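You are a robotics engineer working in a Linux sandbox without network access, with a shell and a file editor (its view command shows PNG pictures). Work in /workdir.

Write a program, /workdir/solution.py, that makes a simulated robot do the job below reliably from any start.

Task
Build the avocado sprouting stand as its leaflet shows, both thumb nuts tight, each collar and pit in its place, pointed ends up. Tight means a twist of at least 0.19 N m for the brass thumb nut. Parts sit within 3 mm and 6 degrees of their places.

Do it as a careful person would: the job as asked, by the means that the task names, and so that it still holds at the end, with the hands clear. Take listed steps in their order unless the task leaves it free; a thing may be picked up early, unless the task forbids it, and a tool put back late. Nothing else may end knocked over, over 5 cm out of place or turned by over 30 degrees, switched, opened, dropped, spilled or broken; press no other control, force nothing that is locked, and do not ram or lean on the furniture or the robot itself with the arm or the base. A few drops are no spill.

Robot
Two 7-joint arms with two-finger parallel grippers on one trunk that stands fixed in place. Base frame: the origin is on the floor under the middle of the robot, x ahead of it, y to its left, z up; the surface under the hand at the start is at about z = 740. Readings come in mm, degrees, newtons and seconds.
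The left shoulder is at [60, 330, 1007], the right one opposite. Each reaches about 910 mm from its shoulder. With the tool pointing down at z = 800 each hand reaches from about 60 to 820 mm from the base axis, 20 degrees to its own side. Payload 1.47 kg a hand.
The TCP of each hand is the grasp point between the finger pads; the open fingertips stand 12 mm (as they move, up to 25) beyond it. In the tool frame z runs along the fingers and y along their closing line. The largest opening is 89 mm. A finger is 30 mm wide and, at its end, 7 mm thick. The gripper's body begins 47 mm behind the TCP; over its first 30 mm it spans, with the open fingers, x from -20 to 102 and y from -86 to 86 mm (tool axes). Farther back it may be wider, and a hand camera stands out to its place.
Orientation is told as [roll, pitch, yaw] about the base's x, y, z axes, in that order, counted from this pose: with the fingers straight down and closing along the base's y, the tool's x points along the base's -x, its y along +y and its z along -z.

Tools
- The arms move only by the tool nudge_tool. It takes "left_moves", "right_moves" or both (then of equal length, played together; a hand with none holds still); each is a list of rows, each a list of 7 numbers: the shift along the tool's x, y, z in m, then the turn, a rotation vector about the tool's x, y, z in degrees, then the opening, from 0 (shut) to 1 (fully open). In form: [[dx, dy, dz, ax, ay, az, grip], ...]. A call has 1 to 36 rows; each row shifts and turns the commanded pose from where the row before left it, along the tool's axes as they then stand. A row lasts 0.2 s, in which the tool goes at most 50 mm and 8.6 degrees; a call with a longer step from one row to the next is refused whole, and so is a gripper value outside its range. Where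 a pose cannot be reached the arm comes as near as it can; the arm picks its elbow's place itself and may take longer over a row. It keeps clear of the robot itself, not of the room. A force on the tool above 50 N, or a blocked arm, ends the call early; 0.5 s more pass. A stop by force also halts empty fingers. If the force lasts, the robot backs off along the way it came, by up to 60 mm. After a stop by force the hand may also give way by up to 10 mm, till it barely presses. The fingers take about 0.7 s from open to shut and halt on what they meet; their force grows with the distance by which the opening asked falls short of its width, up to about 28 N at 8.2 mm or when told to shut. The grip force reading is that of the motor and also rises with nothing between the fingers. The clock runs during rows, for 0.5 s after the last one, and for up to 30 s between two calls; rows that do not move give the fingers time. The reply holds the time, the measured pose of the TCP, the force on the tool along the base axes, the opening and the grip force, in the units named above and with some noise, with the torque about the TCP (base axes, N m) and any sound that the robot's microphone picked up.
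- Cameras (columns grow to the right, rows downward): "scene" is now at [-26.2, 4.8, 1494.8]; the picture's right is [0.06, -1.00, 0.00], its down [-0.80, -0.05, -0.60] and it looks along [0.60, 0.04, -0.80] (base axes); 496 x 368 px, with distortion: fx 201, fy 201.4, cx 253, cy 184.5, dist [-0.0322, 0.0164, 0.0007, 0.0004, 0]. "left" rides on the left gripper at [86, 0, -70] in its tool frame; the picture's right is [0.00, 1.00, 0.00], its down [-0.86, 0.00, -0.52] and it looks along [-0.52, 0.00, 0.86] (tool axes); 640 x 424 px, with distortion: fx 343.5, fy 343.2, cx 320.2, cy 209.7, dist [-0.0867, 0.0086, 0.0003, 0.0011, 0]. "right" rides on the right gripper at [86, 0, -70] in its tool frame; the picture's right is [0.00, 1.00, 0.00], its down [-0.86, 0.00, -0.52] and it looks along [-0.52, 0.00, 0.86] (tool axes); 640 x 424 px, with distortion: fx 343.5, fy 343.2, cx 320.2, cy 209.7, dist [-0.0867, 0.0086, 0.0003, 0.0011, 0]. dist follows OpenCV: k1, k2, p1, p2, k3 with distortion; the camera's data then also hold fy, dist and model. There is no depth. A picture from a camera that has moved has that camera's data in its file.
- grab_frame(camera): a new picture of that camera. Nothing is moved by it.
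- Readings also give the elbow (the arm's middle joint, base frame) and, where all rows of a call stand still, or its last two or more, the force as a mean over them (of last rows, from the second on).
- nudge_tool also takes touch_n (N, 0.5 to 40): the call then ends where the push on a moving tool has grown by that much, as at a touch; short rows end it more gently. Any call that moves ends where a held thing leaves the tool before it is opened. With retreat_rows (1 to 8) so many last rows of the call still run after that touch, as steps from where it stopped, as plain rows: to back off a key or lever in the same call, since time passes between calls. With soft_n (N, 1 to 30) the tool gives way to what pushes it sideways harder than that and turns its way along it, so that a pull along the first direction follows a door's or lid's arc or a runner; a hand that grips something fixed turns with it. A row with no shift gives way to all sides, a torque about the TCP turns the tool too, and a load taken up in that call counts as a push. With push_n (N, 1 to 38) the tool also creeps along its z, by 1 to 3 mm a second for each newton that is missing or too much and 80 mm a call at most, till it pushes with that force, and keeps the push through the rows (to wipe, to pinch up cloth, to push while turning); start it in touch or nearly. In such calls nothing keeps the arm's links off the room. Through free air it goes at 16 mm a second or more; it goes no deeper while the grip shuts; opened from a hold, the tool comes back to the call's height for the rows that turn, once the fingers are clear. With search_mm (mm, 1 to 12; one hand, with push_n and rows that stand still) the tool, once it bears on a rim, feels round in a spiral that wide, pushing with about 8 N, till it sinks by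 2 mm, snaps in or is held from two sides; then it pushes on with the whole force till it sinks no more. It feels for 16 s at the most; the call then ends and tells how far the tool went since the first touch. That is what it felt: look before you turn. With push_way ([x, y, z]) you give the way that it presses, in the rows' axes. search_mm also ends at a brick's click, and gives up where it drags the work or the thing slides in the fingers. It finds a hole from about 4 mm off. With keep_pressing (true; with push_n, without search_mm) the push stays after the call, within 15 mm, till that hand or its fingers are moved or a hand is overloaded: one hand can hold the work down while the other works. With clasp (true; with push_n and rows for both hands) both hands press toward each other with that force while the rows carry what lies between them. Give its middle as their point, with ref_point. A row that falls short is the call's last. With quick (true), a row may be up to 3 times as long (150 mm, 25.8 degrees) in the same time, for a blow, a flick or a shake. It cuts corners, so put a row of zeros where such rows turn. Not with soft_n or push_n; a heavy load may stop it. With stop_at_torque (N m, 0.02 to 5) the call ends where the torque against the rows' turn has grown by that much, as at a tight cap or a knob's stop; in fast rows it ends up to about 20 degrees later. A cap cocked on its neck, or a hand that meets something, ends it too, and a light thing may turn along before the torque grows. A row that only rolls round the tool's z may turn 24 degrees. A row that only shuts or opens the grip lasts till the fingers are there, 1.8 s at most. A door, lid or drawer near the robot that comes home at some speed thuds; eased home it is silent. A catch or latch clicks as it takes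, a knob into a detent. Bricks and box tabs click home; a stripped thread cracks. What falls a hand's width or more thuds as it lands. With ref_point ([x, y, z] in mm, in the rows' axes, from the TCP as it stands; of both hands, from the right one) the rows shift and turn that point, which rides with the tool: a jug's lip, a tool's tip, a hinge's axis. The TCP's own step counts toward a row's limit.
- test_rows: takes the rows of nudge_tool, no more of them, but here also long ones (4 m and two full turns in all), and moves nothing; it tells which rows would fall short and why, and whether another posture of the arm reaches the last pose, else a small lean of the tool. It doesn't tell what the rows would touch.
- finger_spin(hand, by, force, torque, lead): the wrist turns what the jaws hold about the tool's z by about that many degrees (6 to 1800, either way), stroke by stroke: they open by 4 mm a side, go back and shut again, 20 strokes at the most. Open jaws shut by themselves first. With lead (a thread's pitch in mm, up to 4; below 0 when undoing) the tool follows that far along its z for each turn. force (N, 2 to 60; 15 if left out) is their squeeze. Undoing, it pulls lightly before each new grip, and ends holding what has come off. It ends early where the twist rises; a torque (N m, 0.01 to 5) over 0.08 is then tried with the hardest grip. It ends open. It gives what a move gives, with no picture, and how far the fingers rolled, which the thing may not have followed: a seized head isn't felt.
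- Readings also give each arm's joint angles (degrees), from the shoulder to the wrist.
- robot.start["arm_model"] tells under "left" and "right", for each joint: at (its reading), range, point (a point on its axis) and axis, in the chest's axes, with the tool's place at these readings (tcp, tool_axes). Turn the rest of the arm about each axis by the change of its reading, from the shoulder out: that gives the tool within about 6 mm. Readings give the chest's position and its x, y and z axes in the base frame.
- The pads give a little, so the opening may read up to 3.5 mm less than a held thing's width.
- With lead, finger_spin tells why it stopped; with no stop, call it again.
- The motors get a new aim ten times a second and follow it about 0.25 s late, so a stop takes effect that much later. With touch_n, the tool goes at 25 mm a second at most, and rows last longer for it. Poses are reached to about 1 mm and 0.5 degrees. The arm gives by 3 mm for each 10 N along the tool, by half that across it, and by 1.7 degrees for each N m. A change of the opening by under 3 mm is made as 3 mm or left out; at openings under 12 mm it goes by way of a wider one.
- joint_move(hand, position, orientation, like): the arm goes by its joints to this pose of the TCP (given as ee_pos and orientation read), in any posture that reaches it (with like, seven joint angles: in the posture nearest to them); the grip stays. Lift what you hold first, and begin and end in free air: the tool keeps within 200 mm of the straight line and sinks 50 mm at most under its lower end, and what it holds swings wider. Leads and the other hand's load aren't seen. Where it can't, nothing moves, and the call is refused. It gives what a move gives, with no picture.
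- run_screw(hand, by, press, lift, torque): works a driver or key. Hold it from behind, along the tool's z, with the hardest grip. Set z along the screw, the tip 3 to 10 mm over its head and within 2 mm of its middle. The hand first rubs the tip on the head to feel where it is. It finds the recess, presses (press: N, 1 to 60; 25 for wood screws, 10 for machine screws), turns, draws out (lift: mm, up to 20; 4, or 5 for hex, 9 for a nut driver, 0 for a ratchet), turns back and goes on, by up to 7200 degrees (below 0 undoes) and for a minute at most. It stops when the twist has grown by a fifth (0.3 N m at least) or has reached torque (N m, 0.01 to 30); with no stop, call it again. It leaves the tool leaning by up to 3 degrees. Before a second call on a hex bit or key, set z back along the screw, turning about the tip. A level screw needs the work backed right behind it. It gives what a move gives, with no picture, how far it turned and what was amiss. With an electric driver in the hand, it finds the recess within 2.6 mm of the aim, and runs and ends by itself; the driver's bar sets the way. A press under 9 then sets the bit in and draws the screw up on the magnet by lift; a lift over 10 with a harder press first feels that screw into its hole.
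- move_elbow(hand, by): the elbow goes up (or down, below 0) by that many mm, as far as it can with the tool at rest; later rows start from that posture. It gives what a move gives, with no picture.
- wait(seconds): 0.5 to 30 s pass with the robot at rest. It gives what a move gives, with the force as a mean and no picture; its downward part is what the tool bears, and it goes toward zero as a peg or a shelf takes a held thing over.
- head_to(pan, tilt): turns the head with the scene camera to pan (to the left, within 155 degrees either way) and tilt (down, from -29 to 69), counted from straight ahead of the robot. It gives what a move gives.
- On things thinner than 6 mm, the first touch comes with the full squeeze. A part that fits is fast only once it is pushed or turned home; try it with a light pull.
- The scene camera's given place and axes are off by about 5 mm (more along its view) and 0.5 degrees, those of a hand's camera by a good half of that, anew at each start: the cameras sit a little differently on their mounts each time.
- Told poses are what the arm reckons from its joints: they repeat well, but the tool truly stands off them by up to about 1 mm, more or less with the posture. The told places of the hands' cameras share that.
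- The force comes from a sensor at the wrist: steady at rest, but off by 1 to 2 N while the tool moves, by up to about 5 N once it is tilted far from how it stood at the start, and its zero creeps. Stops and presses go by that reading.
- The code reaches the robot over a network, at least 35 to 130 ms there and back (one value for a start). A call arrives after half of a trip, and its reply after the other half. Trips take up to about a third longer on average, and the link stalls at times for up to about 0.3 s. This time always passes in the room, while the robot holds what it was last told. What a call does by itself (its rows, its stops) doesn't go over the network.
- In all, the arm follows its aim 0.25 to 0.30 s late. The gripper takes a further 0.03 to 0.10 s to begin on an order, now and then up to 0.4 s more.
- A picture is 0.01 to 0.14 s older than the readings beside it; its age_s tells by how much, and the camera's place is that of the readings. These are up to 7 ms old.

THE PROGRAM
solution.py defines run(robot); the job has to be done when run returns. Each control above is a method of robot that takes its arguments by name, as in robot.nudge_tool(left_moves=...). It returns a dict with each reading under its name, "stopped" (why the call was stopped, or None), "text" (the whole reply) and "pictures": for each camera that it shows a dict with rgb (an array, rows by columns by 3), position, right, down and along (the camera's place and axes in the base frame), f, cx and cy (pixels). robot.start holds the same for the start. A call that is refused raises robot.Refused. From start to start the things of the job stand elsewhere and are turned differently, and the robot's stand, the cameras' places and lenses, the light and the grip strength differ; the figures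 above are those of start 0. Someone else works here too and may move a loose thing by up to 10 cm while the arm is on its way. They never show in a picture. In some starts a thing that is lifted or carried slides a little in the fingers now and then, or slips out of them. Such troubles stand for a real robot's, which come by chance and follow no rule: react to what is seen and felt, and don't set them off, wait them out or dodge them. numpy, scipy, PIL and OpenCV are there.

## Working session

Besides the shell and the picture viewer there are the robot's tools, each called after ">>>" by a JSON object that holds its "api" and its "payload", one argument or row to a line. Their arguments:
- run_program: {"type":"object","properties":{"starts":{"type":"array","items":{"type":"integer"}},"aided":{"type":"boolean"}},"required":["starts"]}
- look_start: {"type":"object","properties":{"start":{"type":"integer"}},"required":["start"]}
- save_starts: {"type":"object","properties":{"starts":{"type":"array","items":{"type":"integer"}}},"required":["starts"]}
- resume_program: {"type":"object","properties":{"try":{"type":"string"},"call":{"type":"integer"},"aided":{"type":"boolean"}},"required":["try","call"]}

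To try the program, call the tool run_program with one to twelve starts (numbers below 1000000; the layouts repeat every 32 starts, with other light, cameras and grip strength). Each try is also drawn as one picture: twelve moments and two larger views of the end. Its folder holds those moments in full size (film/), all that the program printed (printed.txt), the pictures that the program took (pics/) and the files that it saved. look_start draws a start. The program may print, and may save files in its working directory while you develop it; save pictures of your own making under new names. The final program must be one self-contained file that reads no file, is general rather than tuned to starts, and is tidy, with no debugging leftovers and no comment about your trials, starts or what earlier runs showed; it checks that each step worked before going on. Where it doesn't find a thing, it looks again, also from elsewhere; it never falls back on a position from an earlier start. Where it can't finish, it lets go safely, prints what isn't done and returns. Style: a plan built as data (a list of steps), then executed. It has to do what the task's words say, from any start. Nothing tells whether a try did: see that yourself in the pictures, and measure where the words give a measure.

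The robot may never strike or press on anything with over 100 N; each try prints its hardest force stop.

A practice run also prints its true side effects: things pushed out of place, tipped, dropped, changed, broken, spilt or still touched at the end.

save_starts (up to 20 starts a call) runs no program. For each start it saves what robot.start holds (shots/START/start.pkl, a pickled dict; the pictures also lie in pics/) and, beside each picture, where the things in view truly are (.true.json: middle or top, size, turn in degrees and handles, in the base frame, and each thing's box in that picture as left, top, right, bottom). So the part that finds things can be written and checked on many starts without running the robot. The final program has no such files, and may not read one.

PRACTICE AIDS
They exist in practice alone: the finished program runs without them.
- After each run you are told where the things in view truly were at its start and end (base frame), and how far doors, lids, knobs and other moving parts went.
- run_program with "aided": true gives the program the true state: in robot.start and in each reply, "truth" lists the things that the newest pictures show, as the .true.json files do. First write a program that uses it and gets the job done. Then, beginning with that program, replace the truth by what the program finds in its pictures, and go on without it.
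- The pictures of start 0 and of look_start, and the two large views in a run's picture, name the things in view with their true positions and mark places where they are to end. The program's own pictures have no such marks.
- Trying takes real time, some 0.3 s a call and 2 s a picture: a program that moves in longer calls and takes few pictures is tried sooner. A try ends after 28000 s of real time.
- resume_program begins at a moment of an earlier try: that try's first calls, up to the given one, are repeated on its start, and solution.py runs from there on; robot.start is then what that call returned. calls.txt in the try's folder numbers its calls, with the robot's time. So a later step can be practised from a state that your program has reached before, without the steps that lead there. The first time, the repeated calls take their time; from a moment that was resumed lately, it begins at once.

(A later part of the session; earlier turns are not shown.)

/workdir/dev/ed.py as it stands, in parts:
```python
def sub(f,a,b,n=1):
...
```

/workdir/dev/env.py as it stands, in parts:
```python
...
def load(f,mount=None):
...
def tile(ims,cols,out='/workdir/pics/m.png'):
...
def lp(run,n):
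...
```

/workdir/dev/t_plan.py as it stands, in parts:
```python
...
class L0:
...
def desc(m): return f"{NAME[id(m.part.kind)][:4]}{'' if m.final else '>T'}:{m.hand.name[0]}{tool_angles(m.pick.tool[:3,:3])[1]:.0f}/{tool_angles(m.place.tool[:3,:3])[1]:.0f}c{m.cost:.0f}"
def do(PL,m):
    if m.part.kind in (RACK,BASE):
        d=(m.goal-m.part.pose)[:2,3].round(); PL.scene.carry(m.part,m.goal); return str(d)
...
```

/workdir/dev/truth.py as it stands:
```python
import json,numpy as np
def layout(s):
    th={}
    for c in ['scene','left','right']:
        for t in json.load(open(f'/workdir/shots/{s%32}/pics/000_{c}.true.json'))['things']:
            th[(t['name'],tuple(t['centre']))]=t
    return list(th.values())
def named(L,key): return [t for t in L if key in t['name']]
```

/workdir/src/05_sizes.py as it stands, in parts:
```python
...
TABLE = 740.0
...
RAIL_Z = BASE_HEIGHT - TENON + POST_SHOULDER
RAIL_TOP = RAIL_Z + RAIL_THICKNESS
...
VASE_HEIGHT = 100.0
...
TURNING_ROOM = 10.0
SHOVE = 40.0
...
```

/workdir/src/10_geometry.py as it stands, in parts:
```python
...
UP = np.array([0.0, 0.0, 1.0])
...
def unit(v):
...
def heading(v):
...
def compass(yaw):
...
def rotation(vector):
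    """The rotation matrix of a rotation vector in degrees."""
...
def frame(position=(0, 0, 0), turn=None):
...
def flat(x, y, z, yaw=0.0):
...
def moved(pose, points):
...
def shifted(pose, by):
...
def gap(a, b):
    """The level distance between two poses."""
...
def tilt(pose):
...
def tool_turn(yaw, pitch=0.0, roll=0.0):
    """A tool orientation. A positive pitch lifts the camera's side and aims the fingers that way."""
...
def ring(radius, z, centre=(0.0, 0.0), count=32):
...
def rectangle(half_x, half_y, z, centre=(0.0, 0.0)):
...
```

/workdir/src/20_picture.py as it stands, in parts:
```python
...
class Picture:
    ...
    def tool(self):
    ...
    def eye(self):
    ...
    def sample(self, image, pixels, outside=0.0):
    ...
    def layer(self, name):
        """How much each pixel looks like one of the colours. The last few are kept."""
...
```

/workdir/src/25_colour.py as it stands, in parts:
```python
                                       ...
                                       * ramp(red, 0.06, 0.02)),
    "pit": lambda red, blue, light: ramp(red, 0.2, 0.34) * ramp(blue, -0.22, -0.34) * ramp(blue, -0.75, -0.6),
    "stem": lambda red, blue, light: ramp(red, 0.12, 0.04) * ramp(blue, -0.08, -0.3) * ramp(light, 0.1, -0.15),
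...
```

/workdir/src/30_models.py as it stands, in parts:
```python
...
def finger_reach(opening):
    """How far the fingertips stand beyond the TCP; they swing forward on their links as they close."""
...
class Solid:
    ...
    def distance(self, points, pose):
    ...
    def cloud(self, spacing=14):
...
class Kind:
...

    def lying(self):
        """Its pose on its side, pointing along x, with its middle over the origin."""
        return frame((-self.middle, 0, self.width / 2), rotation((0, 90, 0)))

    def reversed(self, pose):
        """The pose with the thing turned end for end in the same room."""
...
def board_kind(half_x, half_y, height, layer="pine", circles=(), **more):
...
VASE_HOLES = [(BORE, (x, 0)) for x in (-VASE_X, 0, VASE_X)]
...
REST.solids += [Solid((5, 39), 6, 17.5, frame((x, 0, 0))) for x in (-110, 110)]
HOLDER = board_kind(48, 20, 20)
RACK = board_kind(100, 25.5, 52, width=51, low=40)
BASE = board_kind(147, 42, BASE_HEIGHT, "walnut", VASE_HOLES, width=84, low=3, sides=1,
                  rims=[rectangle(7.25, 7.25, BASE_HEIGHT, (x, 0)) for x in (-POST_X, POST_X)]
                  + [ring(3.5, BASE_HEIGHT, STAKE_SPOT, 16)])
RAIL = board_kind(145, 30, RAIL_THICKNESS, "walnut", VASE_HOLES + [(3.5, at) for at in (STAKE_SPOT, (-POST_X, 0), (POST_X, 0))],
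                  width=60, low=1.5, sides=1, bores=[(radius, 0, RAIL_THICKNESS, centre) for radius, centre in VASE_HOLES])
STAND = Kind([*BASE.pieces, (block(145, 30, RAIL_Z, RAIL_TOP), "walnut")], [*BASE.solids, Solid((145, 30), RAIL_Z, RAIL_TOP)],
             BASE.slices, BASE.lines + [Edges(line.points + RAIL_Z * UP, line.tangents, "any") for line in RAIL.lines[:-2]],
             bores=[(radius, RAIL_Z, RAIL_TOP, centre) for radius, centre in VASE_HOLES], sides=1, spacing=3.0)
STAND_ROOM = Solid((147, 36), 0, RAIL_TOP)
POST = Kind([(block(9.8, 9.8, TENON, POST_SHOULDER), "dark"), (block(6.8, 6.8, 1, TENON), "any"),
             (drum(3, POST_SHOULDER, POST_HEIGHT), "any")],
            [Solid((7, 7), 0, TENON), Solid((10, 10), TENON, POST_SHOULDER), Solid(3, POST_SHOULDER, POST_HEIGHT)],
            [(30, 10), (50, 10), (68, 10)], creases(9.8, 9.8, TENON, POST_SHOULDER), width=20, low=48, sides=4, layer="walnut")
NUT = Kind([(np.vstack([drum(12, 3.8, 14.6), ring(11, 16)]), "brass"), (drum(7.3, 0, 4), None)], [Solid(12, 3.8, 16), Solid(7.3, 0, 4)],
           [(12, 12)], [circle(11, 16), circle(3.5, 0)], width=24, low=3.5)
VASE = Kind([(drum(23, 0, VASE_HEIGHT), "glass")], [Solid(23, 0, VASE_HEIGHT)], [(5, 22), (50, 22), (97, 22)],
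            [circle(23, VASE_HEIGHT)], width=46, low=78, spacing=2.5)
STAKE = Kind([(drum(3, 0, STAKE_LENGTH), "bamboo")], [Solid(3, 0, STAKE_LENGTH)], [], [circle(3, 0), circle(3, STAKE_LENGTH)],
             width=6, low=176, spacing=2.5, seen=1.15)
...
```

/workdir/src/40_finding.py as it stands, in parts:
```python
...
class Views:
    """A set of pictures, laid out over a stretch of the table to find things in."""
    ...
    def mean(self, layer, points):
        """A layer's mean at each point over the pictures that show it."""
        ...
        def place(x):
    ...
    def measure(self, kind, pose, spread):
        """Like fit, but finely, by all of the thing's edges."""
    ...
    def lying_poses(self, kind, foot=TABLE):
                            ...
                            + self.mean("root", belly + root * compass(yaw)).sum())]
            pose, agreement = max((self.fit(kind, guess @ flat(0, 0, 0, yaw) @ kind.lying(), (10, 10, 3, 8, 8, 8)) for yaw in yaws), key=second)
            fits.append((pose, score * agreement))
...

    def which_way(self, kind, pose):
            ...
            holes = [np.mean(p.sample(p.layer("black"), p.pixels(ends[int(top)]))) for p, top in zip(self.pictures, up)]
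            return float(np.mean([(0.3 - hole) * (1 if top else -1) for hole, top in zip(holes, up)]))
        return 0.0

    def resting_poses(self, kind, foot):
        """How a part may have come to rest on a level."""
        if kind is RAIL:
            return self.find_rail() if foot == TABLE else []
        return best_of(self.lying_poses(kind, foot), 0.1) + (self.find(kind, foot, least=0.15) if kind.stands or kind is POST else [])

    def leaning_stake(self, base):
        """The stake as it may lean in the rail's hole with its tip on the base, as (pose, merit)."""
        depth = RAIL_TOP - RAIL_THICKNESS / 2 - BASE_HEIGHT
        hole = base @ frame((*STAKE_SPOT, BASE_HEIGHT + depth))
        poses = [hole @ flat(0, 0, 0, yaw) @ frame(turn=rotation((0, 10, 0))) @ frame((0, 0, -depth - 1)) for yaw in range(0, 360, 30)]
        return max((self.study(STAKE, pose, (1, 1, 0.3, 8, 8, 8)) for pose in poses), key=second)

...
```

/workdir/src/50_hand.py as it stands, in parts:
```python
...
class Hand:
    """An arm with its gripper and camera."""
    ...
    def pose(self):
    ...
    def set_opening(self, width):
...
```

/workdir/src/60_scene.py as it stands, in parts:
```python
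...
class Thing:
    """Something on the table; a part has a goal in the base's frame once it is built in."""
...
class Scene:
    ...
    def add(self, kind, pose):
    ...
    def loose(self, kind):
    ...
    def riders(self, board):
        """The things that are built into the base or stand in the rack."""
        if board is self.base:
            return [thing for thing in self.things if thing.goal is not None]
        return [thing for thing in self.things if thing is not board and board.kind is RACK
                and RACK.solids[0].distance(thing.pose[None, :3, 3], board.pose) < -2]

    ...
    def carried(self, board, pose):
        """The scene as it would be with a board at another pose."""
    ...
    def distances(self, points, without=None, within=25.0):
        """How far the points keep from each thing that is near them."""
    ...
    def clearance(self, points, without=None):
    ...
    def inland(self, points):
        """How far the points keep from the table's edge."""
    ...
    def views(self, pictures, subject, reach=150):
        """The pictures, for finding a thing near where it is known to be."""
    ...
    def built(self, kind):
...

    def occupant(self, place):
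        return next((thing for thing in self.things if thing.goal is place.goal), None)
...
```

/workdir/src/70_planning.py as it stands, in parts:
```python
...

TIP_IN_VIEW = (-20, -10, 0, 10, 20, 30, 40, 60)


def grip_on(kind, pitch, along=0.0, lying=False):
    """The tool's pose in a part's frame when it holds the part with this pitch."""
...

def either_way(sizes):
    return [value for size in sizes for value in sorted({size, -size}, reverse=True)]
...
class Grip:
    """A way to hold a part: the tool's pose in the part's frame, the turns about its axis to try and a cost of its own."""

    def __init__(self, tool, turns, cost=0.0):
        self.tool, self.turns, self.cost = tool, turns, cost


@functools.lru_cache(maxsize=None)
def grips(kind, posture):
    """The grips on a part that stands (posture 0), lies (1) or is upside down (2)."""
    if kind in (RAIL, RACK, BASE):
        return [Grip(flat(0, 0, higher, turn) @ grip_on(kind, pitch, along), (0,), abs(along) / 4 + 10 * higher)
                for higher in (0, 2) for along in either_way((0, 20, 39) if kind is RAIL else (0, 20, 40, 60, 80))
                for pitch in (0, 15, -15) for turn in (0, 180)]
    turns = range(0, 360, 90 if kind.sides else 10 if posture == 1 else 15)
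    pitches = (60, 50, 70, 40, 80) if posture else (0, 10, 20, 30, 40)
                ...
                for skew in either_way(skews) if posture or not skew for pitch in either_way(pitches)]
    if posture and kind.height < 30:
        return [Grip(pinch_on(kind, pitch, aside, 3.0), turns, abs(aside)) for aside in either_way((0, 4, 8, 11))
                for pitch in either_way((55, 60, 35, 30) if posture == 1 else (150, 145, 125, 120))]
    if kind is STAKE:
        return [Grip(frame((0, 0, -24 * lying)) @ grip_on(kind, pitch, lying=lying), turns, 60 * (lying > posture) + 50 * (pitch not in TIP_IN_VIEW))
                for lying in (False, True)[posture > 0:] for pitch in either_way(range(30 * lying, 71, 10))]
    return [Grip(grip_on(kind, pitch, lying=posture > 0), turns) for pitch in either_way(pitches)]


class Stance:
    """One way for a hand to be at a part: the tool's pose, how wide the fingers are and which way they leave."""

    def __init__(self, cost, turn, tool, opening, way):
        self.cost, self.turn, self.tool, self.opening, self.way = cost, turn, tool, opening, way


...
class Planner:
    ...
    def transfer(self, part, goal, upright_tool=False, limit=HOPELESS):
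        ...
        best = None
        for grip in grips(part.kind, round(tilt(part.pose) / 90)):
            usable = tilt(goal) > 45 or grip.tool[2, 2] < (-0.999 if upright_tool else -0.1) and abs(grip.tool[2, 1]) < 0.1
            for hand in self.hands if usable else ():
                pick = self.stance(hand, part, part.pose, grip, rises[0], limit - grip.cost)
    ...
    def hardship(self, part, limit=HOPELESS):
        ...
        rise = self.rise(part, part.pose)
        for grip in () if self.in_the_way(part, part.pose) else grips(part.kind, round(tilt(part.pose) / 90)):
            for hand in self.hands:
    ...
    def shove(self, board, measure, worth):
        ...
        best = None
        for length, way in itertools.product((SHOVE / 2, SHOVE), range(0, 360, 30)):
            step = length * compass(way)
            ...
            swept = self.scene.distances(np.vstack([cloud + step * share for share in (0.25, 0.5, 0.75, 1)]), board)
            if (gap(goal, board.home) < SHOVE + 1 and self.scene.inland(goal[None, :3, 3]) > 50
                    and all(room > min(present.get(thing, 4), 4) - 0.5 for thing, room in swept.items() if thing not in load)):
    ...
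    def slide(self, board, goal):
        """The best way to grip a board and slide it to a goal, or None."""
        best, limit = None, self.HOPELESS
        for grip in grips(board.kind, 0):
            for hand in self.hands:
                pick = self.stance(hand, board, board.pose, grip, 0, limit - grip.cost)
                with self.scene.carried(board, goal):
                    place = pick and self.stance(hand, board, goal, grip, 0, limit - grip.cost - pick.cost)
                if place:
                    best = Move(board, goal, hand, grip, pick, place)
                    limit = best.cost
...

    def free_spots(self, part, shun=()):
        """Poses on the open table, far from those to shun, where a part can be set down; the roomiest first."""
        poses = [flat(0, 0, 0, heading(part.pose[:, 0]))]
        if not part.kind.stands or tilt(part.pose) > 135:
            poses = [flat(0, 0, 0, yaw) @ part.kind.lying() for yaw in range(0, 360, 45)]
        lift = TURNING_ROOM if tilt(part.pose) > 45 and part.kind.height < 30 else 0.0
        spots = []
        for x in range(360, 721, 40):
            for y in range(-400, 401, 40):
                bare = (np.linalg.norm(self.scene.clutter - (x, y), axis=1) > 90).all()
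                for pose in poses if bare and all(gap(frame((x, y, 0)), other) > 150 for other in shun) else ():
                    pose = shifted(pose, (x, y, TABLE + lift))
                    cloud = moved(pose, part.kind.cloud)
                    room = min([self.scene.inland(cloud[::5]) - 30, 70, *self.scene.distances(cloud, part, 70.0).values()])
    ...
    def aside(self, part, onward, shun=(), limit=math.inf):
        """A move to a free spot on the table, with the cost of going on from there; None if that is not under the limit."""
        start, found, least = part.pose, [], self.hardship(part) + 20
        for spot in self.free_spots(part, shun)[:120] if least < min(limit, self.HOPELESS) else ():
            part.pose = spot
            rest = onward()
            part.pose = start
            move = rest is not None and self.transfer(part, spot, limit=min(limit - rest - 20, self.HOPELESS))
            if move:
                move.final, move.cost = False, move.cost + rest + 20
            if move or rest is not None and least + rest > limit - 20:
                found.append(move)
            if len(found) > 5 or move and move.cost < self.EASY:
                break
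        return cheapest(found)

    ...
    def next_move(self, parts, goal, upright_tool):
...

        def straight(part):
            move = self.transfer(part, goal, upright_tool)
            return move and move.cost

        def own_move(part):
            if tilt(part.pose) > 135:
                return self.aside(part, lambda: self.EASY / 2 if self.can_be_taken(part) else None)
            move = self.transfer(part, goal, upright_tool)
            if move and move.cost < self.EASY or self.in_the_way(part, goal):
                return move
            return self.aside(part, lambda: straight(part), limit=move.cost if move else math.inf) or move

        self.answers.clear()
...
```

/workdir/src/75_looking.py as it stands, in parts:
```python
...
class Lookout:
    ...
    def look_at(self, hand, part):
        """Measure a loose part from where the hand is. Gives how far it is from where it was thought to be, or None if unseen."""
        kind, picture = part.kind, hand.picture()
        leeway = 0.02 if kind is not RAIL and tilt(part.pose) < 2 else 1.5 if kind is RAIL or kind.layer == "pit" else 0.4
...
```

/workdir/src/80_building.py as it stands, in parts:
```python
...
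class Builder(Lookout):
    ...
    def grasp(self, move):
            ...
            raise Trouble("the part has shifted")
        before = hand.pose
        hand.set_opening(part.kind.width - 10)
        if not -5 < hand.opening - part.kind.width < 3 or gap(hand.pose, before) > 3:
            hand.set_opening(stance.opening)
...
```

```bash
cd /workdir && nproc && free -g | head -2 && cat dev/t_map.py && cat > dev/t_fuzz.py <<'E'
# t_fuzz.py KINDS first count [-v]: random falls, planned offline. Failures are drawn to pics/m.png
import sys; sys.argv,B=sys.argv[:1],sys.argv[1:]
exec(open('/workdir/dev/t_now.py').read())
STEPS=dict(POST=(0,1),NUT=(3,4),VASE=(5,6,7),COLLAR=(8,9,10),PIT=(11,12),LEAFY=(13,),STAKE=(14,))
def saved(f):
    d=pickle.load(open(f,'rb')); S=Scene(list(PARTS.values())); S.table=d['table']; S.clutter=d['clutter']
    for n,v in d['things']:
        t=S.add(KIND[n],v['pose']); t.home=v.get('home',t.pose)
        if v['goal'] is not None: t.goal=[p.goal for p in PARTS.values() if p.kind is t.kind and np.allclose(p.goal,v['goal'])][0]
        if n=='BASE': S.base=t
    return S
RUNS=[r for r in sorted(glob.glob('/workdir/runs/01[89]*')+glob.glob('/workdir/runs/02[01]*')) if os.path.exists(r+'/s05.pkl')]
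def case(name,seed):
    g=np.random.default_rng([seed,len(name)])
    while True:
        step=int(g.choice(STEPS[name])); f=f'{g.choice(RUNS)}/s{step:02d}.pkl'
        if not os.path.exists(f): continue
        S=saved(f); place=S.places[step]; k=place.kind
        if S.occupant(place) or len(S.loose(k))!=sum(p.kind is k for p in S.places[step:]): continue
        part=S.loose(k)[g.integers(len(S.loose(k)))]
        a,b=part.pose[:3,3],(S.base.pose@place.goal)[:3,3]; at=a+(b-a)*(g.random() if g.random()<.35 else 0)
        u=g.random(); post='up' if k.height<30 and u<.3 else 'down' if k.height<30 and u<.9 else 'side'
        T={'up':np.eye(4),'down':frame((0,0,k.height),rotation((180,0,0))),'side':k.lying()}[post]
        for _ in range(40):
            P=flat(*(at[:2]+g.normal(0,35,2)),TABLE,g.uniform(0,360))
            if S.clearance(moved(P@T,k.core)+3*UP,part)>2.9: break
        else: continue
        way=compass(g.uniform(0,360)) if post!='side' or k.layer=='pit' else P[:3,1]*g.choice([-1,1])
        for d in range(int(g.exponential(70 if k is not POST else 20))):
            Q=shifted(P,way)
            if min(S.distances(moved(Q@T,k.core),part).values(),default=9)<0.3 or S.inland(Q[None,:3,3])<30: break
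            P=Q
        part.pose=P@T
        return S,part,step,post
def solve(S,part,step):
    PL=Planner(S,[Hand(L0,'left',1),Hand(L0,'right',-1)]); out=[]; t0=time.time()
    for pl in S.places[step:]:
        if pl.kind is not part.kind: break
        for _ in range(7):
            m=PL.next_move(S.loose(pl.kind),S.base.pose@pl.goal,pl.kind is NUT)
            if not m: return False,' '.join(out)+' [%.0fs]'%(time.time()-t0)
            r=do(PL,m); out.append(desc(m)+r)
            if m.final: m.part.goal=pl.goal; break
            if m.part.kind.height<30 and m.goal[2,3]>745 and m.part.movable: m.part.pose=shifted(m.goal,-TURNING_ROOM*UP*(tilt(m.goal)>45))
        else: return False,'LOOP '+' '.join(out)
    return 'NOROUTE' not in ' '.join(out),' '.join(out)+' [%.0fs]'%(time.time()-t0)
def mapped(S,part,label,half=200,px=380):
    im=np.full((px,px,3),255,np.uint8); c=moved(part.pose,(0,0,part.kind.middle))
    f=lambda P:np.c_[px/2-(P[:,1]-c[1])*px/2/half,px/2-(P[:,0]-c[0])*px/2/half].astype(np.int32)
    cv2.polylines(im,[f(S.table)],True,(150,150,150))
    for t in sorted(S.things,key=lambda t:t.pose[2,3]):
        for s in t.kind.solids: cv2.polylines(im,[cv2.convexHull(f(moved(t.pose,s.cloud(6))))],True,(0,0,255) if t is part else (0,0,0) if not t.movable else (200,100,0))
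    cv2.putText(im,f'{label} {c[0]:.0f},{c[1]:.0f}',(4,14),0,.45,(0,0,255)); cv2.rectangle(im,(0,0),(px-1,px-1),(0,200,0)); return im
def one(a):
    name,seed=a; S,part,step,post=case(name,seed); im=mapped(S,part,f'{name}{seed} {post}'); c=moved(part.pose,(0,0,part.kind.middle))
    ok,txt=solve(S,part,step); return name,seed,ok,f'{name}{seed} {post} {c[:2].round()} {txt}',im
if B:
    import multiprocessing as mp
    todo=[(n,s) for n in B[0].split(',') for s in ([int(x) for x in B[1].split(',') if x] if ',' in B[1] else range(int(B[1]),int(B[1])+int(B[2])))]
    with mp.Pool(os.cpu_count()) as P: R=P.map(one,todo,1)
    for r in R:
        if not r[2] or '-v' in B: print('ok  ' if r[2] else 'FAIL',r[3])
    for n in B[0].split(','): print(n,sum(r[2] for r in R if r[0]==n),'of',sum(r[0]==n for r in R))
    bad=[r[4] for r in R if not r[2]][:16]
    if bad: tile(bad,4)
E
time python dev/t_fuzz.py POST,NUT,COLLAR,PIT,STAKE 0 12
```

```text
2
               total        used        free      shared  buff/cache   available
Mem:               3           0           3           0           0           3
import sys; A=sys.argv[1:]; sys.argv=['x']; __name__='m'
exec(open('/workdir/dev/t_plan.py').read())
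def draw_scene(S,label,c=None,half=170,size=340):
    im=np.full((size,size,3),225,np.uint8); k=size/2/half
    c=moved(S.loose(PITS['leafy'])[0].pose,(0,0,40))[:2] if c is None else c
    f=lambda P:np.c_[size/2-(P[:,1]-c[1])*k,size/2-(P[:,0]-c[0])*k]
    for t in sorted(S.things,key=lambda t:t.kind is PITS['leafy']):
        for so in t.kind.solids:
            h=cv2.convexHull((f(moved(t.pose,so.cloud()))*8).astype(np.int32)); cv2.polylines(im,[h],True,(0,0,200) if t.kind is PITS['leafy'] else (90,60,0),1,cv2.LINE_AA,3)
        u=f(t.pose[None,:3,3])[0]; cv2.putText(im,NAME[id(t.kind)][:4],(int(u[0]-12),int(u[1])),0,.35,(0,100,0),1)
    cv2.putText(im,label+' @%d,%d'%tuple(c),(4,14),0,.5,(0,0,0),1); return cv2.copyMakeBorder(im,1,1,1,1,0)
tile([draw_scene(real_scene(int(a)) or truth_scene(int(a),0),a,half=230) for a in A],4)Traceback (most recent call last):
  File "/workdir/dev/t_fuzz.py", line 60, in <module>
    with mp.Pool(os.cpu_count()) as P: R=P.map(one,todo,1)
                                         ~~~~~^^^^^^^^^^^^
    return self._map_async(func, iterable, mapstar, chunksize).get()
           ~~~~~~~~~~~~~~~~~~~~~~~~~~~~~~~~~~~~~~~~~~~~~~~~~~~~~~~^^
    raise self._value
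    put(task)
    ~~~^^^^^^
    self._send_bytes(_ForkingPickler.dumps(obj))
                     ~~~~~~~~~~~~~~~~~~~~~^^^^^
    cls(buf, protocol).dump(obj)
    ~~~~~~~~~~~~~~~~~~~~~~~^^^^^
_pickle.PicklingError: Can't pickle <function one at 0x7effd99311c0>: import of module 'x' failed

real	0m0.474s
user	0m0.594s
sys	0m0.064s
```

```bash
cd /workdir && sed -i "s/^if B:/__name__='__main__'; one.__module__='__main__'\nif B:/" dev/t_fuzz.py && export OMP_NUM_THREADS=1 OPENBLAS_NUM_THREADS=1 && time python dev/t_fuzz.py POST,NUT,COLLAR,PIT,STAKE 0 12
```

```text
FAIL POST0 side [624. 221.] POST:r10/10c7 [1s]
FAIL POST8 side [534. 167.]  [1s]
FAIL POST9 side [670. 314.]  [0s]
FAIL NUT2 down [461. 239.]  [3s]
FAIL NUT5 down [509.  39.]  [24s]
FAIL COLLAR0 down [517.  16.]  [33s]
FAIL COLLAR5 down [558.  72.]  [22s]
FAIL PIT1 side [701. -65.]  [12s]
FAIL PIT3 side [708.  76.]  [24s]
FAIL PIT10 side [ 716. -159.]  [11s]
FAIL STAKE0 side [ 730. -549.]  [1s]
FAIL STAKE1 side [ 675. -521.]  [1s]
FAIL STAKE2 side [ 802. -535.]  [1s]
FAIL STAKE3 side [ 847. -375.]  [0s]
FAIL STAKE4 side [ 896. -388.]  [0s]
FAIL STAKE11 side [ 688. -298.]  [1s]
POST 9 of 12
NUT 10 of 12
COLLAR 10 of 12
PIT 9 of 12
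STAKE 6 of 12
real	2m49.384s
user	5m34.531s
sys	0m0.250s
```

View /workdir/pics/m.png

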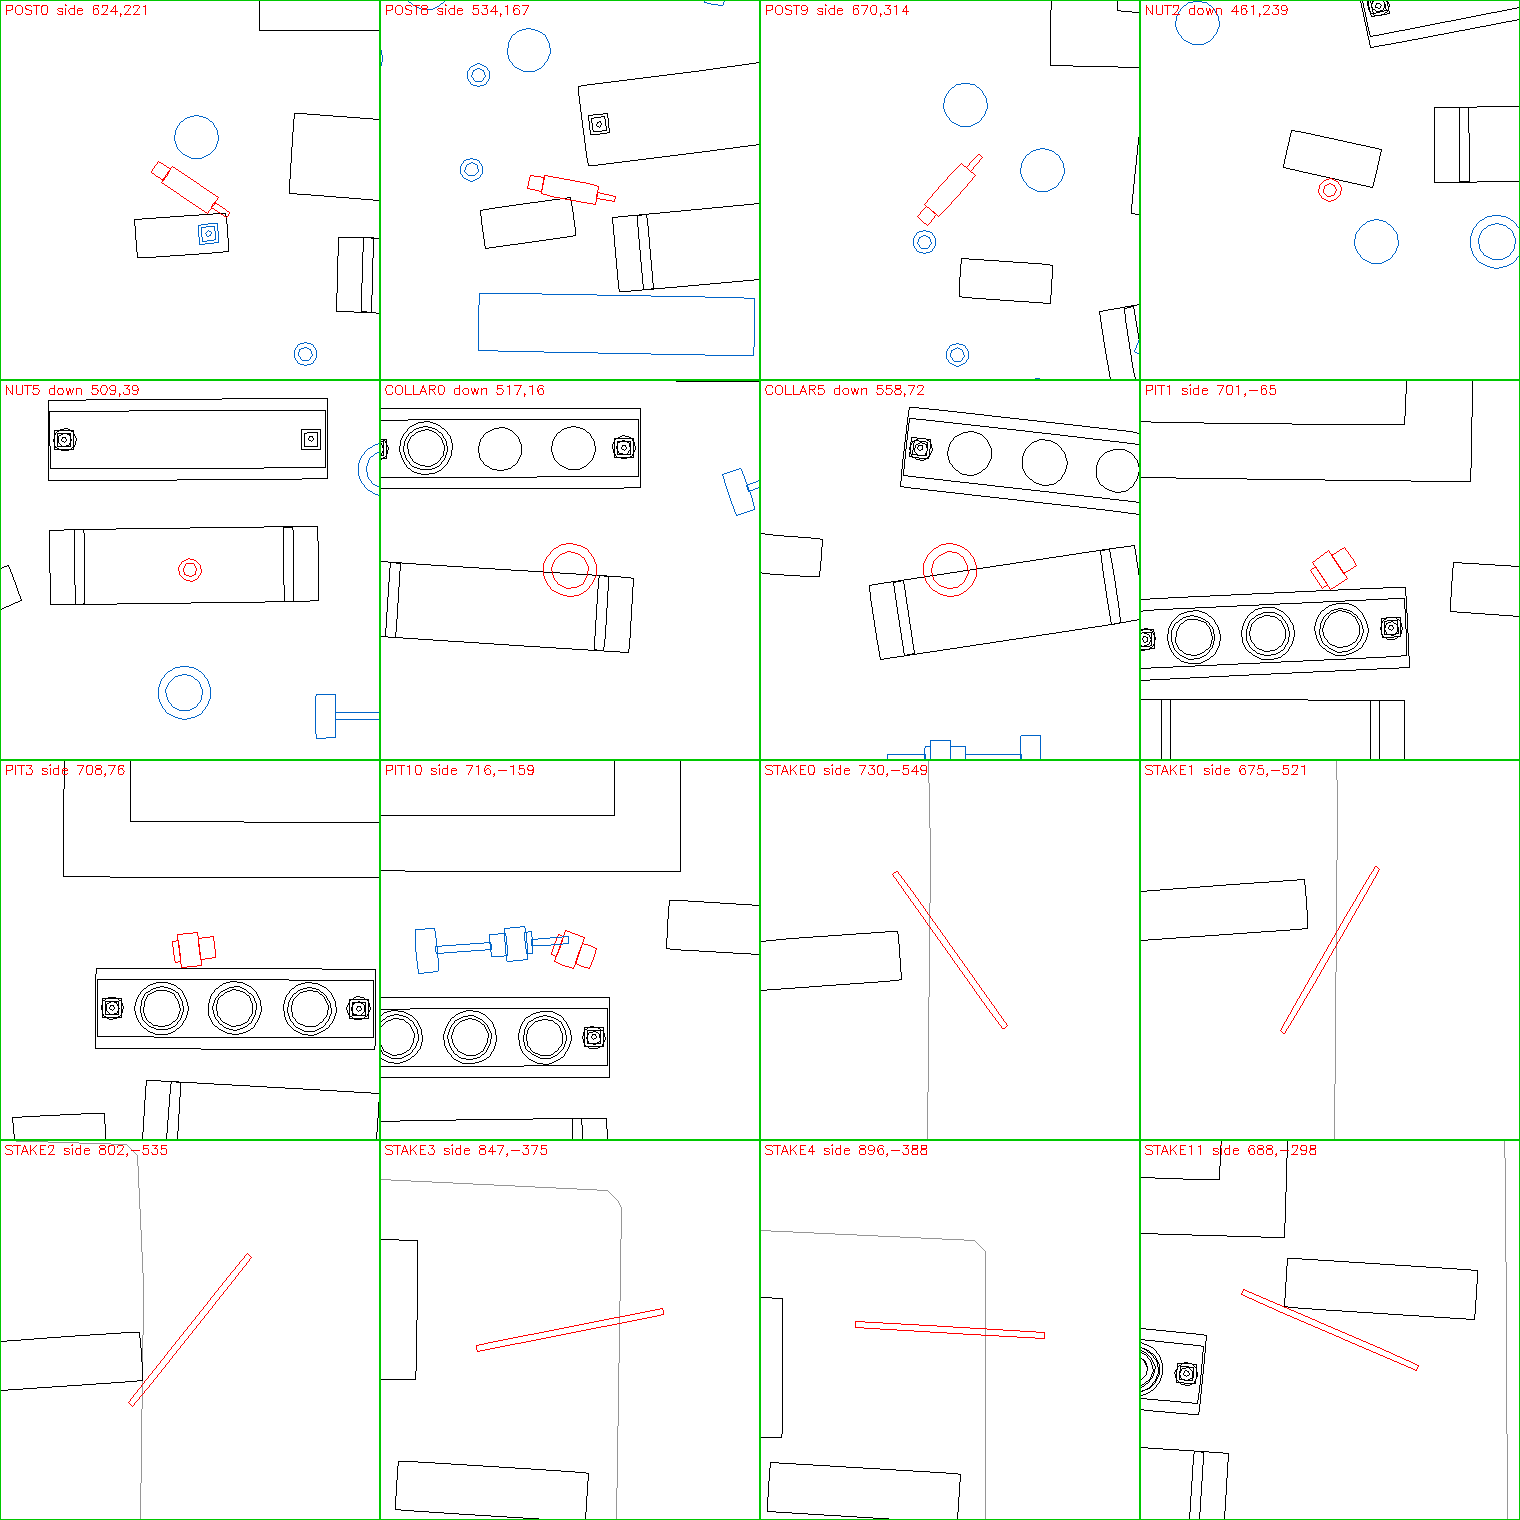

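```bash
cd /workdir
cat dev/ed.py; cat src/10*; python - <<'E'
exec(open('dev/ed.py').read())
sub('70','''def either_way(sizes):''','''def grip_across(kind, pitch, height, depth):
    """Like grip_on, for a part on its side: at this height on it, with the pads reaching so far past its axis at the most."""
    turn = tool_turn(0, pitch)
    along = math.copysign(max(0.0, 10 * abs(turn[0, 2]) + 15 * abs(turn[2, 2]) - depth), pitch)
    return frame((along, 0, height) - turn @ (0, 0, finger_reach(kind.width) - 10), turn)


def either_way(sizes):''')
sub('70','''    """A way to hold a part: the tool's pose in the part's frame, the turns about its axis to try and a cost of its own."""

    def __init__(self, tool, turns, cost=0.0):
        self.tool, self.turns, self.cost = tool, turns, cost
''','''    """A way to hold a part: the tool's pose in the part's frame, the turns about its axis to try and a cost of its own."""

    def __init__(self, tool, turns, cost=0.0):
        self.tool, self.turns, self.cost = tool, turns, cost
''')
sub('70','''    if kind in (RAIL, RACK, BASE):
        return [Grip(flat(0, 0, higher, turn) @ grip_on(kind, pitch, along), (0,), abs(along) / 4 + 10 * higher)
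                for higher in (0, 2) for along in either_way((0, 20, 39) if kind is RAIL else (0, 20, 40, 60, 80))
                for pitch in (0, 15, -15) for turn in (0, 180)]
''','''    if kind in HANDLES:
        return [Grip(flat(0, 0, higher, turn) @ grip_on(kind, pitch, along), (0,), (abs(along) - HANDLES[kind][0]) / 4 + 10 * higher)
                for higher in (0, 2) for along in either_way(HANDLES[kind]) for turn in (0, 180)
                for pitch in either_way((0, 15, 30, 45) if kind is STAND else (0, 15))]
''')
sub('70','''    if posture and kind.height < 30:
        return [Grip(pinch_on(kind, pitch, aside, 3.0), turns, abs(aside)) for aside in either_way((0, 4, 8, 11))
                for pitch in either_way((55, 60, 35, 30) if posture == 1 else (150, 145, 125, 120))]
    if kind is STAKE:
        return [Grip(frame((0, 0, -24 * lying)) @ grip_on(kind, pitch, lying=lying), turns, 60 * (lying > posture) + 50 * (pitch not in TIP_IN_VIEW))
                for lying in (False, True)[posture > 0:] for pitch in either_way(range(30 * lying, 71, 10))]
    return [Grip(grip_on(kind, pitch, lying=posture > 0), turns) for pitch in either_way(pitches)]
''','''    if posture and kind.height < 30:
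        turning = [Grip(pinch_on(kind, pitch, aside, 3.0), turns, abs(aside)) for aside in either_way((0, 4, 8, 11))
                   for pitch in either_way((55, 60, 35, 30, 90) if posture == 1 else (150, 145, 125, 120))]
        return turning + [Grip(kind.rest(2) @ grip.tool, turns) for grip in grips(kind, 0) if posture == 2]
    if kind is STAKE:
        raising = [Grip(frame((0, 0, -24 * lying)) @ grip_on(kind, pitch, lying=lying), turns,
                        60 * (lying > posture) + 50 * (pitch not in TIP_IN_VIEW))
                   for lying in (False, True)[posture > 0:] for pitch in either_way(range(30 * lying, 71, 10))]
    else:
        raising = [Grip(grip_on(kind, pitch, lying=posture > 0), turns) for pitch in either_way(pitches)]
    heights = kind.middle + {POST: 17, VASE: 32, STAKE: 42}.get(kind, 0) * np.array(either_way((0, 1, 2) if kind is STAKE else (0, 1)))
    return raising + [Grip(grip_across(kind, pitch, height, depth), turns, cost + abs(height - kind.middle) / 4, only_carries=True)
                      for depth, cost in ((kind.width / 2 - 0.5, 0), (5.0, 15))[:1 + (kind is not STAKE)] if posture
                      for height in heights for pitch in either_way((90, 70, 110, 50, 130))]
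''')
sub('70','''    """A way to hold a part: the tool's pose in the part's frame, the turns about its axis to try and a cost of its own."""

    def __init__(self, tool, turns, cost=0.0):
        self.tool, self.turns, self.cost = tool, turns, cost
''','''    """A way to hold a part: the tool's pose in the part's frame, the turns about its axis to try and a cost of its own."""

    def __init__(self, tool, turns, cost=0.0, only_carries=False):
        self.tool, self.turns, self.cost = tool, turns, cost
        self.sets_upright = not only_carries and tool[2, 2] < -0.1 and abs(tool[2, 1]) < 0.1
''')
sub('70','''            usable = tilt(goal) > 45 or grip.tool[2, 2] < (-0.999 if upright_tool else -0.1) and abs(grip.tool[2, 1]) < 0.1
''','''            usable = tilt(goal) > 45 or grip.sets_upright and (grip.tool[2, 2] < -0.999 or not upright_tool)
''')
sub('70','''TIP_IN_VIEW = (-20, -10, 0, 10, 20, 30, 40, 60)
''','''TIP_IN_VIEW = (-20, -10, 0, 10, 20, 30, 40, 60)
HANDLES = {RAIL: (0, 20, 39), RACK: (0, 20, 40, 60, 80), BASE: (0, 20, 40, 60, 80), HOLDER: (0, 30), STAND: (120, 135)}
''')
sub('70','''grips(part.kind, round(tilt(part.pose) / 90)):
            usable''','''grips(part.kind, posture_of(part.pose)):
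            usable''')
sub('70','''else grips(part.kind, round(tilt(part.pose) / 90)):''','''else grips(part.kind, posture_of(part.pose)):''')
sub('70','''def either_way(sizes):''','''def posture_of(pose):
    """0 for a part that stands, 1 for one on its side, 2 for one upside down."""
    return round(tilt(pose) / 90)


def either_way(sizes):''')
sub('70','''    """The grips on a part that stands (posture 0), lies (1) or is upside down (2)."""
''','')
sub('70','''    def free_spots(self, part, shun=()):
        """Poses on the open table, far from those to shun, where a part can be set down; the roomiest first."""
        poses = [flat(0, 0, 0, heading(part.pose[:, 0]))]
        if not part.kind.stands or tilt(part.pose) > 135:
            poses = [flat(0, 0, 0, yaw) @ part.kind.lying() for yaw in range(0, 360, 45)]
        lift = TURNING_ROOM if tilt(part.pose) > 45 and part.kind.height < 30 else 0.0
        spots = []
        for x in range(360, 721, 40):
            for y in range(-400, 401, 40):
                bare = (np.linalg.norm(self.scene.clutter - (x, y), axis=1) > 90).all()
                for pose in poses if bare and all(gap(frame((x, y, 0)), other) > 150 for other in shun) else ():
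                    pose = shifted(pose, (x, y, TABLE + lift))
''','''    @staticmethod
    def rests(part, posture, x, y):
        """The poses in which a part may be set down at a spot. A small one that is turned over is let go of just above it."""
        lift = TURNING_ROOM * (posture != posture_of(part.pose) and part.kind.height < 30)
        yaws = range(0, 360, 45) if posture == 1 else (heading(part.pose[:, 0]),)
        return [flat(x, y, TABLE + lift, yaw) @ part.kind.rest(posture) for yaw in yaws]

    def free_spots(self, part, posture, shun):
        """Poses on the open table, far from those to shun, where a part can be set down; the roomiest first."""
        spots = []
        for x in range(360, 721, 40):
            for y in range(-400, 401, 40):
                bare = (np.linalg.norm(self.scene.clutter - (x, y), axis=1) > 90).all()
                far = all(gap(frame((x, y, 0)), other) > 150 for other in shun)
                for pose in self.rests(part, posture, x, y) if bare and far else ():
''')
sub('70','''        """A move to a free spot on the table, with the cost of going on from there; None if that is not under the limit."""
        start, found, least = part.pose, [], self.hardship(part) + 20
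        for spot in self.free_spots(part, shun)[:120] if least < min(limit, self.HOPELESS) else ():
''','''        """A move to a free spot on the table, with the cost of going on from there; None if that is not under the limit.

        A fallen part is turned toward upright on the way. Where that is hard, it may be carried as it lies.
        """
        present = posture_of(part.pose)
        best = self.relay(part, max(present - 1, int(not part.kind.stands)), onward, shun, limit)
        if present and part.kind.stands and (not best or best.cost > self.EASY):
            return self.relay(part, present, onward, shun, best.cost if best else limit) or best
        return best

    def relay(self, part, posture, onward, shun, limit):
        start, found, least = part.pose, [], self.hardship(part) + 20
        for spot in self.free_spots(part, posture, shun)[:120] if least < min(limit, self.HOPELESS) else ():
''')
sub('70','''        def straight(part):
            move = self.transfer(part, goal, upright_tool)
            return move and move.cost

        def own_move(part):
            if tilt(part.pose) > 135:
                return self.aside(part, lambda: self.EASY / 2 if self.can_be_taken(part) else None)
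            move = self.transfer(part, goal, upright_tool)
            if move and move.cost < self.EASY or self.in_the_way(part, goal):
                return move
            return self.aside(part, lambda: straight(part), limit=move.cost if move else math.inf) or move
''','''        def onward(part):
            posture = posture_of(part.pose)
            if posture and part.kind.height < 30:
                turns = (self.transfer(part, pose) for pose in self.rests(part, posture - 1, *part.pose[:2, 3]))
                return next((move.cost + 30 * posture for move in turns if move and move.cost < self.EASY), None)
            move = self.transfer(part, goal, upright_tool)
            return move and move.cost

        def own_move(part):
            move = self.transfer(part, goal, upright_tool)
            if move and move.cost < self.EASY or self.in_the_way(part, goal):
                return move
            return self.aside(part, lambda: onward(part), limit=move.cost if move else math.inf) or move
''')
sub('30','''    def lying(self):
        """Its pose on its side, pointing along x, with its middle over the origin."""
        return frame((-self.middle, 0, self.width / 2), rotation((0, 90, 0)))
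''','''    def rest(self, posture):
        """Its pose on a level, with its middle over the origin: upright, on its side and pointing along x, or upside down."""
        return frame(((0, 0, 0), (-self.middle, 0, self.width / 2), (0, 0, self.height))[posture], rotation((0, 90 * posture, 0)))
''')
sub('40','kind.lying()','kind.rest(1)')
sub('30','HOLDER = board_kind(48, 20, 20)','HOLDER = board_kind(48, 20, 20, width=40, low=8)')
sub('30','''             bores=[(radius, RAIL_Z, RAIL_TOP, centre) for radius, centre in VASE_HOLES], sides=1, spacing=3.0)''','''             bores=[(radius, RAIL_Z, RAIL_TOP, centre) for radius, centre in VASE_HOLES],
             width=60, low=RAIL_Z - 3, sides=1, spacing=3.0)''')
E
sed -i "s/k.lying()/k.rest(1)/" dev/t_fuzz.py; grep -n "BASE\b\|STAND\b" src/[4-9]*.py | cut -c1-190
```

```text
def sub(f,a,b,n=1):
    f=[x for x in __import__('glob').glob('/workdir/src/*.py') if x.split('/')[-1].startswith(f)][0] if not f.startswith(('/','dev')) else f
    s=open(f).read(); assert s.count(a)>=1,(f,a); assert n==0 or s.count(a)==1,('many',f,a); open(f,'w').write(s.replace(a,b))
# ---------------------------------------------------------------- geometry

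TOOL_DOWN = np.diag([-1.0, 1.0, -1.0])
UP = np.array([0.0, 0.0, 1.0])


class Trouble(Exception):
    """A step did not work out."""


MISHAPS = (Trouble, ValueError, ArithmeticError, cv2.error)


def unit(v):
    return v / np.maximum(np.linalg.norm(v, axis=-1, keepdims=True), 1e-9)


def wrap(angle, period=360.0):
    return (angle + period / 2) % period - period / 2


def heading(v):
    return math.degrees(math.atan2(v[1], v[0]))


def compass(yaw):
    return np.array([math.cos(math.radians(yaw)), math.sin(math.radians(yaw)), 0.0])


def angle_between(a, b):
    return math.degrees(math.acos(np.clip(unit(a) @ unit(b), -1.0, 1.0)))


def rotation(vector):
    """The rotation matrix of a rotation vector in degrees."""
    return cv2.Rodrigues(np.radians(np.array(vector, float)))[0]


def rotation_vector(matrix):
    return Rotation.from_matrix(matrix).as_rotvec(degrees=True)


def swing(a, b):
    """The smallest rotation that takes direction a to direction b."""
    axis = np.cross(a, b)
    return rotation(unit(axis) * math.degrees(math.atan2(np.linalg.norm(axis), np.dot(a, b))))


def frame(position=(0, 0, 0), turn=None):
    pose = np.eye(4)
    pose[:3, 3] = position
    if turn is not None:
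        pose[:3, :3] = turn
    return pose


def flat(x, y, z, yaw=0.0):
    return frame((x, y, z), rotation((0, 0, yaw)))


def offset(six):
    """A pose from a shift (mm) and a rotation vector (degrees)."""
    return frame(six[:3], rotation(six[3:]))


def as_six(pose):
    return np.r_[pose[:3, 3], rotation_vector(pose[:3, :3])]


def inverse(pose):
    return frame(-pose[:3, :3].T @ pose[:3, 3], pose[:3, :3].T)


def moved(pose, points):
    return np.asarray(points, float) @ pose[:3, :3].T + pose[:3, 3]


def shifted(pose, by):
    return frame(pose[:3, 3] + by, pose[:3, :3])


def gap(a, b):
    """The level distance between two poses."""
    return float(np.linalg.norm(a[:2, 3] - b[:2, 3]))


def tilt(pose):
    return angle_between(pose[:3, 2], UP)


def tool_turn(yaw, pitch=0.0, roll=0.0):
    """A tool orientation. A positive pitch lifts the camera's side and aims the fingers that way."""
    return rotation((0, 0, yaw)) @ rotation((roll, pitch, 0)) @ TOOL_DOWN


def tool_angles(turn):
    """The yaw, pitch and roll that tool_turn takes."""
    yaw = heading((swing(turn[:, 2], -UP) @ turn @ TOOL_DOWN)[:, 0])
    roll, pitch, _ = rotation_vector(rotation((0, 0, -yaw)) @ turn @ TOOL_DOWN)
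    return np.array([yaw, pitch, roll])


def ring(radius, z, centre=(0.0, 0.0), count=32):
    a = np.arange(count) * 2 * np.pi / count
    return np.c_[centre[0] + radius * np.cos(a), centre[1] + radius * np.sin(a), np.full(count, float(z))]


def rectangle(half_x, half_y, z, centre=(0.0, 0.0)):
    return np.array([[centre[0] + i * half_x, centre[1] + j * half_y, z]
                     for i, j in ((1, -1), (1, 1), (-1, 1), (-1, -1))], float)


def lattice(xs, ys, zs, spacing=1e9):
    """Points over the surface of a box; by default its corners."""
    axes = [np.linspace(lo, hi, max(2, int(math.ceil(abs(hi - lo) / spacing)) + 1)) for lo, hi in (xs, ys, zs)]
    points = np.stack(np.meshgrid(*axes, indexing="ij"), -1)
    outer = np.ones(points.shape[:3], bool)
    outer[1:-1, 1:-1, 1:-1] = False
    return points[outer]
src/40_finding.py:182:        return [self.facing(BASE, pose) for pose in self.find(BASE, yaws=BOARD_YAWS, spread=(10, 10, 1, 0.01, 0.01, 10))]
src/60_scene.py:81:        return [thing for thing, distance in near.items() if thing.kind in (BASE, RACK) and 0 < distance < 110]
src/60_scene.py:131:        own = (BASE, RAIL) if subject is self.base else ()
src/60_scene.py:155:        views.keep_within(moved(self.base.pose, BASE.solids[0].corners[:4])[:, :2], -5)
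src/70_planning.py:4:HANDLES = {RAIL: (0, 20, 39), RACK: (0, 20, 40, 60, 80), BASE: (0, 20, 40, 60, 80), HOLDER: (0, 30), STAND: (120, 135)}
src/70_planning.py:61:                for pitch in either_way((0, 15, 30, 45) if kind is STAND else (0, 15))]
src/70_planning.py:334:            if BASE.solids[0].distance(cloud, base.pose) < 90:
src/75_looking.py:108:        self.scene.base = self.scene.add(BASE, Views(pictures + around).facing(BASE, base))
src/75_looking.py:155:        kind = STAND if self.scene.built(RAIL) else BASE
```

```bash
cd /workdir && python - <<'E'
exec(open('dev/ed.py').read())
sub('30','width=60, low=RAIL_Z - 3, sides=1','width=62, low=RAIL_Z - 3, sides=1')
sub('60','''    def occupant(self, place):''','''    def kind_of(self, thing):
        """A thing's kind; the base with its rail on is seen and gripped as the stand."""
        return STAND if thing is self.base and self.built(RAIL) else thing.kind

    def occupant(self, place):''')
sub('60','thing.kind in (BASE, RACK) and 0 < distance < 110]','thing.kind in (BASE, RACK, HOLDER) and -2 < distance < 110]')
sub('60','''        """The things that are built into the base or stand in the rack."""''','''        """The things that are built into the base or stand in the rack or the posts' holder."""''')
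sub('60','''if thing is not board and board.kind is RACK
                and RACK.solids[0].distance(thing.pose[None, :3, 3], board.pose) < -2]''','''if thing is not board and board.kind in (RACK, HOLDER)
                and board.kind.solids[0].distance(thing.pose[None, :3, 3], board.pose) < -2]''')
sub('75','''        kind, picture = part.kind, hand.picture()''','''        kind, picture = self.scene.kind_of(part), hand.picture()''')
sub('75','''        kind = STAND if self.scene.built(RAIL) else BASE
        pose, agreement = self.scene.views(pictures, base).measure(kind, base.pose,''','''        pose, agreement = self.scene.views(pictures, base).measure(self.scene.kind_of(base), base.pose,''')
sub('80','''        before = hand.pose
        hand.set_opening(part.kind.width - 10)
        if not -5 < hand.opening - part.kind.width < 3 or''','''        before, width = hand.pose, self.scene.kind_of(part).width
        hand.set_opening(width - 10)
        if not -5 < hand.opening - width < 3 or''')
sub('70','''        best, limit = None, self.HOPELESS
        for grip in grips(board.kind, 0):
            for hand in self.hands:
                pick = self.stance(hand, board, board.pose, grip, 0, limit - grip.cost)
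                with self.scene.carried(board, goal):
                    place = pick and self.stance(hand, board, goal, grip, 0, limit - grip.cost - pick.cost)
''','''        best, limit = None, self.HOPELESS
        held = Thing(STAND, board.pose) if self.scene.kind_of(board) is STAND else board
        for grip in grips(held.kind, 0):
            for hand in self.hands:
                pick = self.stance(hand, held, board.pose, grip, 0, limit - grip.cost)
                with self.scene.carried(board, goal):
                    place = pick and self.stance(hand, held, goal, grip, 0, limit - grip.cost - pick.cost)
''')
sub('70','''itertools.product((SHOVE / 2, SHOVE), range(0, 360, 30)):''','''itertools.product((SHOVE / 2, SHOVE, 1.7 * SHOVE, 2.5 * SHOVE), range(0, 360, 30)):''')
sub('70','''            if (gap(goal, board.home) < SHOVE + 1 and''','''            if ((gap(goal, board.home) < SHOVE + 1 or board is self.scene.base) and''')
sub('40','''            return float(np.mean([(0.3 - hole) * (1 if top else -1) for hole, top in zip(holes, up)]))
        return 0.0
''','''            return float(np.mean([(0.3 - hole) * (1 if top else -1) for hole, top in zip(holes, up)]))
        return self.open_end(pose) if kind is VASE else 0.0

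    def open_end(self, pose):
        """How much a vase's mouth looks paler and its foot as dark as its middle, where one sees through one wall and two."""
        votes, disc = [], np.vstack([ring(radius, 0, count=12) for radius in (4, 9, 14)])
        for picture, mask in zip(self.pictures, self.masks):
            for z, sign in ((0, 1), (VASE_HEIGHT, -1)):
                pixels = picture.pixels(moved(pose, [disc + z * UP, disc + VASE_HEIGHT / 2 * UP]))
                end, middle = np.median(picture.sample(picture.layer("tint"), pixels), axis=1)
                slant = abs(unit(picture.eye - moved(pose, z * UP)) @ pose[:3, 2])
                if 0.38 < slant < 0.88 and picture.sample(mask, pixels).min() > 0.5 and min(end, middle) > 0.055:
                    votes.append(sign * np.clip(end / middle - 0.85, -0.15, 0.15))
        return float(sum(votes))
''')
sub('25','''    "pit": lambda''','''    "tint": lambda red, blue, light: -red - 0.6 * blue,
    "pit": lambda''')
E
sed -i "s/if S.clearance(moved(P@T,k.core)+3\*UP,part)>2.9: break/if min(S.distances(moved(P@T,k.core),part).values(),default=9)>1: break/; s/for _ in range(40):/for _ in range(60):/" dev/t_fuzz.py
sed -i "s/if m.part.kind in (RACK,BASE):/if m.part.kind in (RACK,BASE,HOLDER):/" dev/t_plan.py
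cat > /tmp/m.py <<'E'
exec(open('/workdir/dev/env.py').read())
for run,ns in (('021_start169',(75,76,77)),('021_start178',(141,142,143)),('021_start181',(101,102,103)),('021_start181',(118,119,120)),('021_start181',(88,89,90)),('021_start169',(2,3,4)),('021_start169',(1,2,3,4,5,6,7,8))):
    P=[lp(run,n) for n in ns]
    for name,T,g in lp(run,max(ns[-1]+1,20)).things:
        if name=='VASE': print(run,ns[0],moved(T,(0,0,50)).round(),T[:3,2].round(1),'%.2f'%Views(P).open_end(T),'%.2f'%Views(P).open_end(VASE.reversed(T)))
E
python /tmp/m.py; export OMP_NUM_THREADS=1; python dev/t_now.py 021_start169 -1 7; python dev/t_now.py 021_start178 -1 7;  python dev/t_now.py 021_start181 -1 6 2
```

```text
021_start169 75 [739.  33. 790.] [-0. -0.  1.] -0.08 0.08
021_start169 75 [646. 119. 806.] [ 0. -0.  1.] 0.00 0.00
021_start169 75 [721. 202. 762.] [ 0.6 -0.8  0. ] 0.41 -0.41
021_start178 141 [ 646. -110.  806.] [-0.  0.  1.] 0.00 0.00
021_start178 141 [652. -32. 806.] [ 0. -0.  1.] 0.00 0.00
021_start178 141 [723.  55. 761.] [-0.1 -1.  -0. ] -0.30 0.30
021_start181 101 [731.  -2. 790.] [0. 0. 1.] -0.02 0.02
021_start181 101 [634. 109. 806.] [ 0. -0.  1.] 0.00 0.00
021_start181 101 [724. 163. 762.] [ 0.5 -0.9  0. ] 0.41 -0.41
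021_start181 118 [634. 109. 806.] [ 0. -0.  1.] 0.00 0.00
021_start181 118 [747. -76. 762.] [ 0.6 -0.8  0. ] 0.28 -0.28
021_start181 118 [724. 162. 762.] [ 0.5 -0.9  0. ] 0.00 0.00
021_start181 88 [731.  -2. 790.] [0. 0. 1.] -0.04 0.04
021_start181 88 [634. 109. 806.] [ 0. -0.  1.] 0.00 0.00
021_start181 88 [683. 232. 790.] [ 0. -0.  1.] 0.21 -0.21
021_start169 2 [672. 264. 791.] [ 0. -0.  1.] 0.12 -0.12
021_start169 2 [739.  33. 790.] [-0. -0.  1.] -0.06 0.06
021_start169 2 [378. 265. 790.] [ 0. -0.  1.] 0.13 -0.13
021_start169 1 [672. 264. 791.] [ 0. -0.  1.] -0.04 0.04
021_start169 1 [739.  33. 790.] [-0. -0.  1.] -0.06 0.06
021_start169 1 [378. 265. 790.] [ 0. -0.  1.] 0.12 -0.12
VASE>T:l9/10c78 VASE>T:l20/-70c64 VASE:l10/10c4 [9s max 8]
BASE>T:r0/0c46[-20. -35.] VASE>T:l19/20c88 VASE:l-20/70c47 [28s max 16]
VASE>T:l-9/-10c70 VASE:l-20/70c44 VASE>T:r20/20c85 VASE:r-20/70c51 [29s max 18]
```

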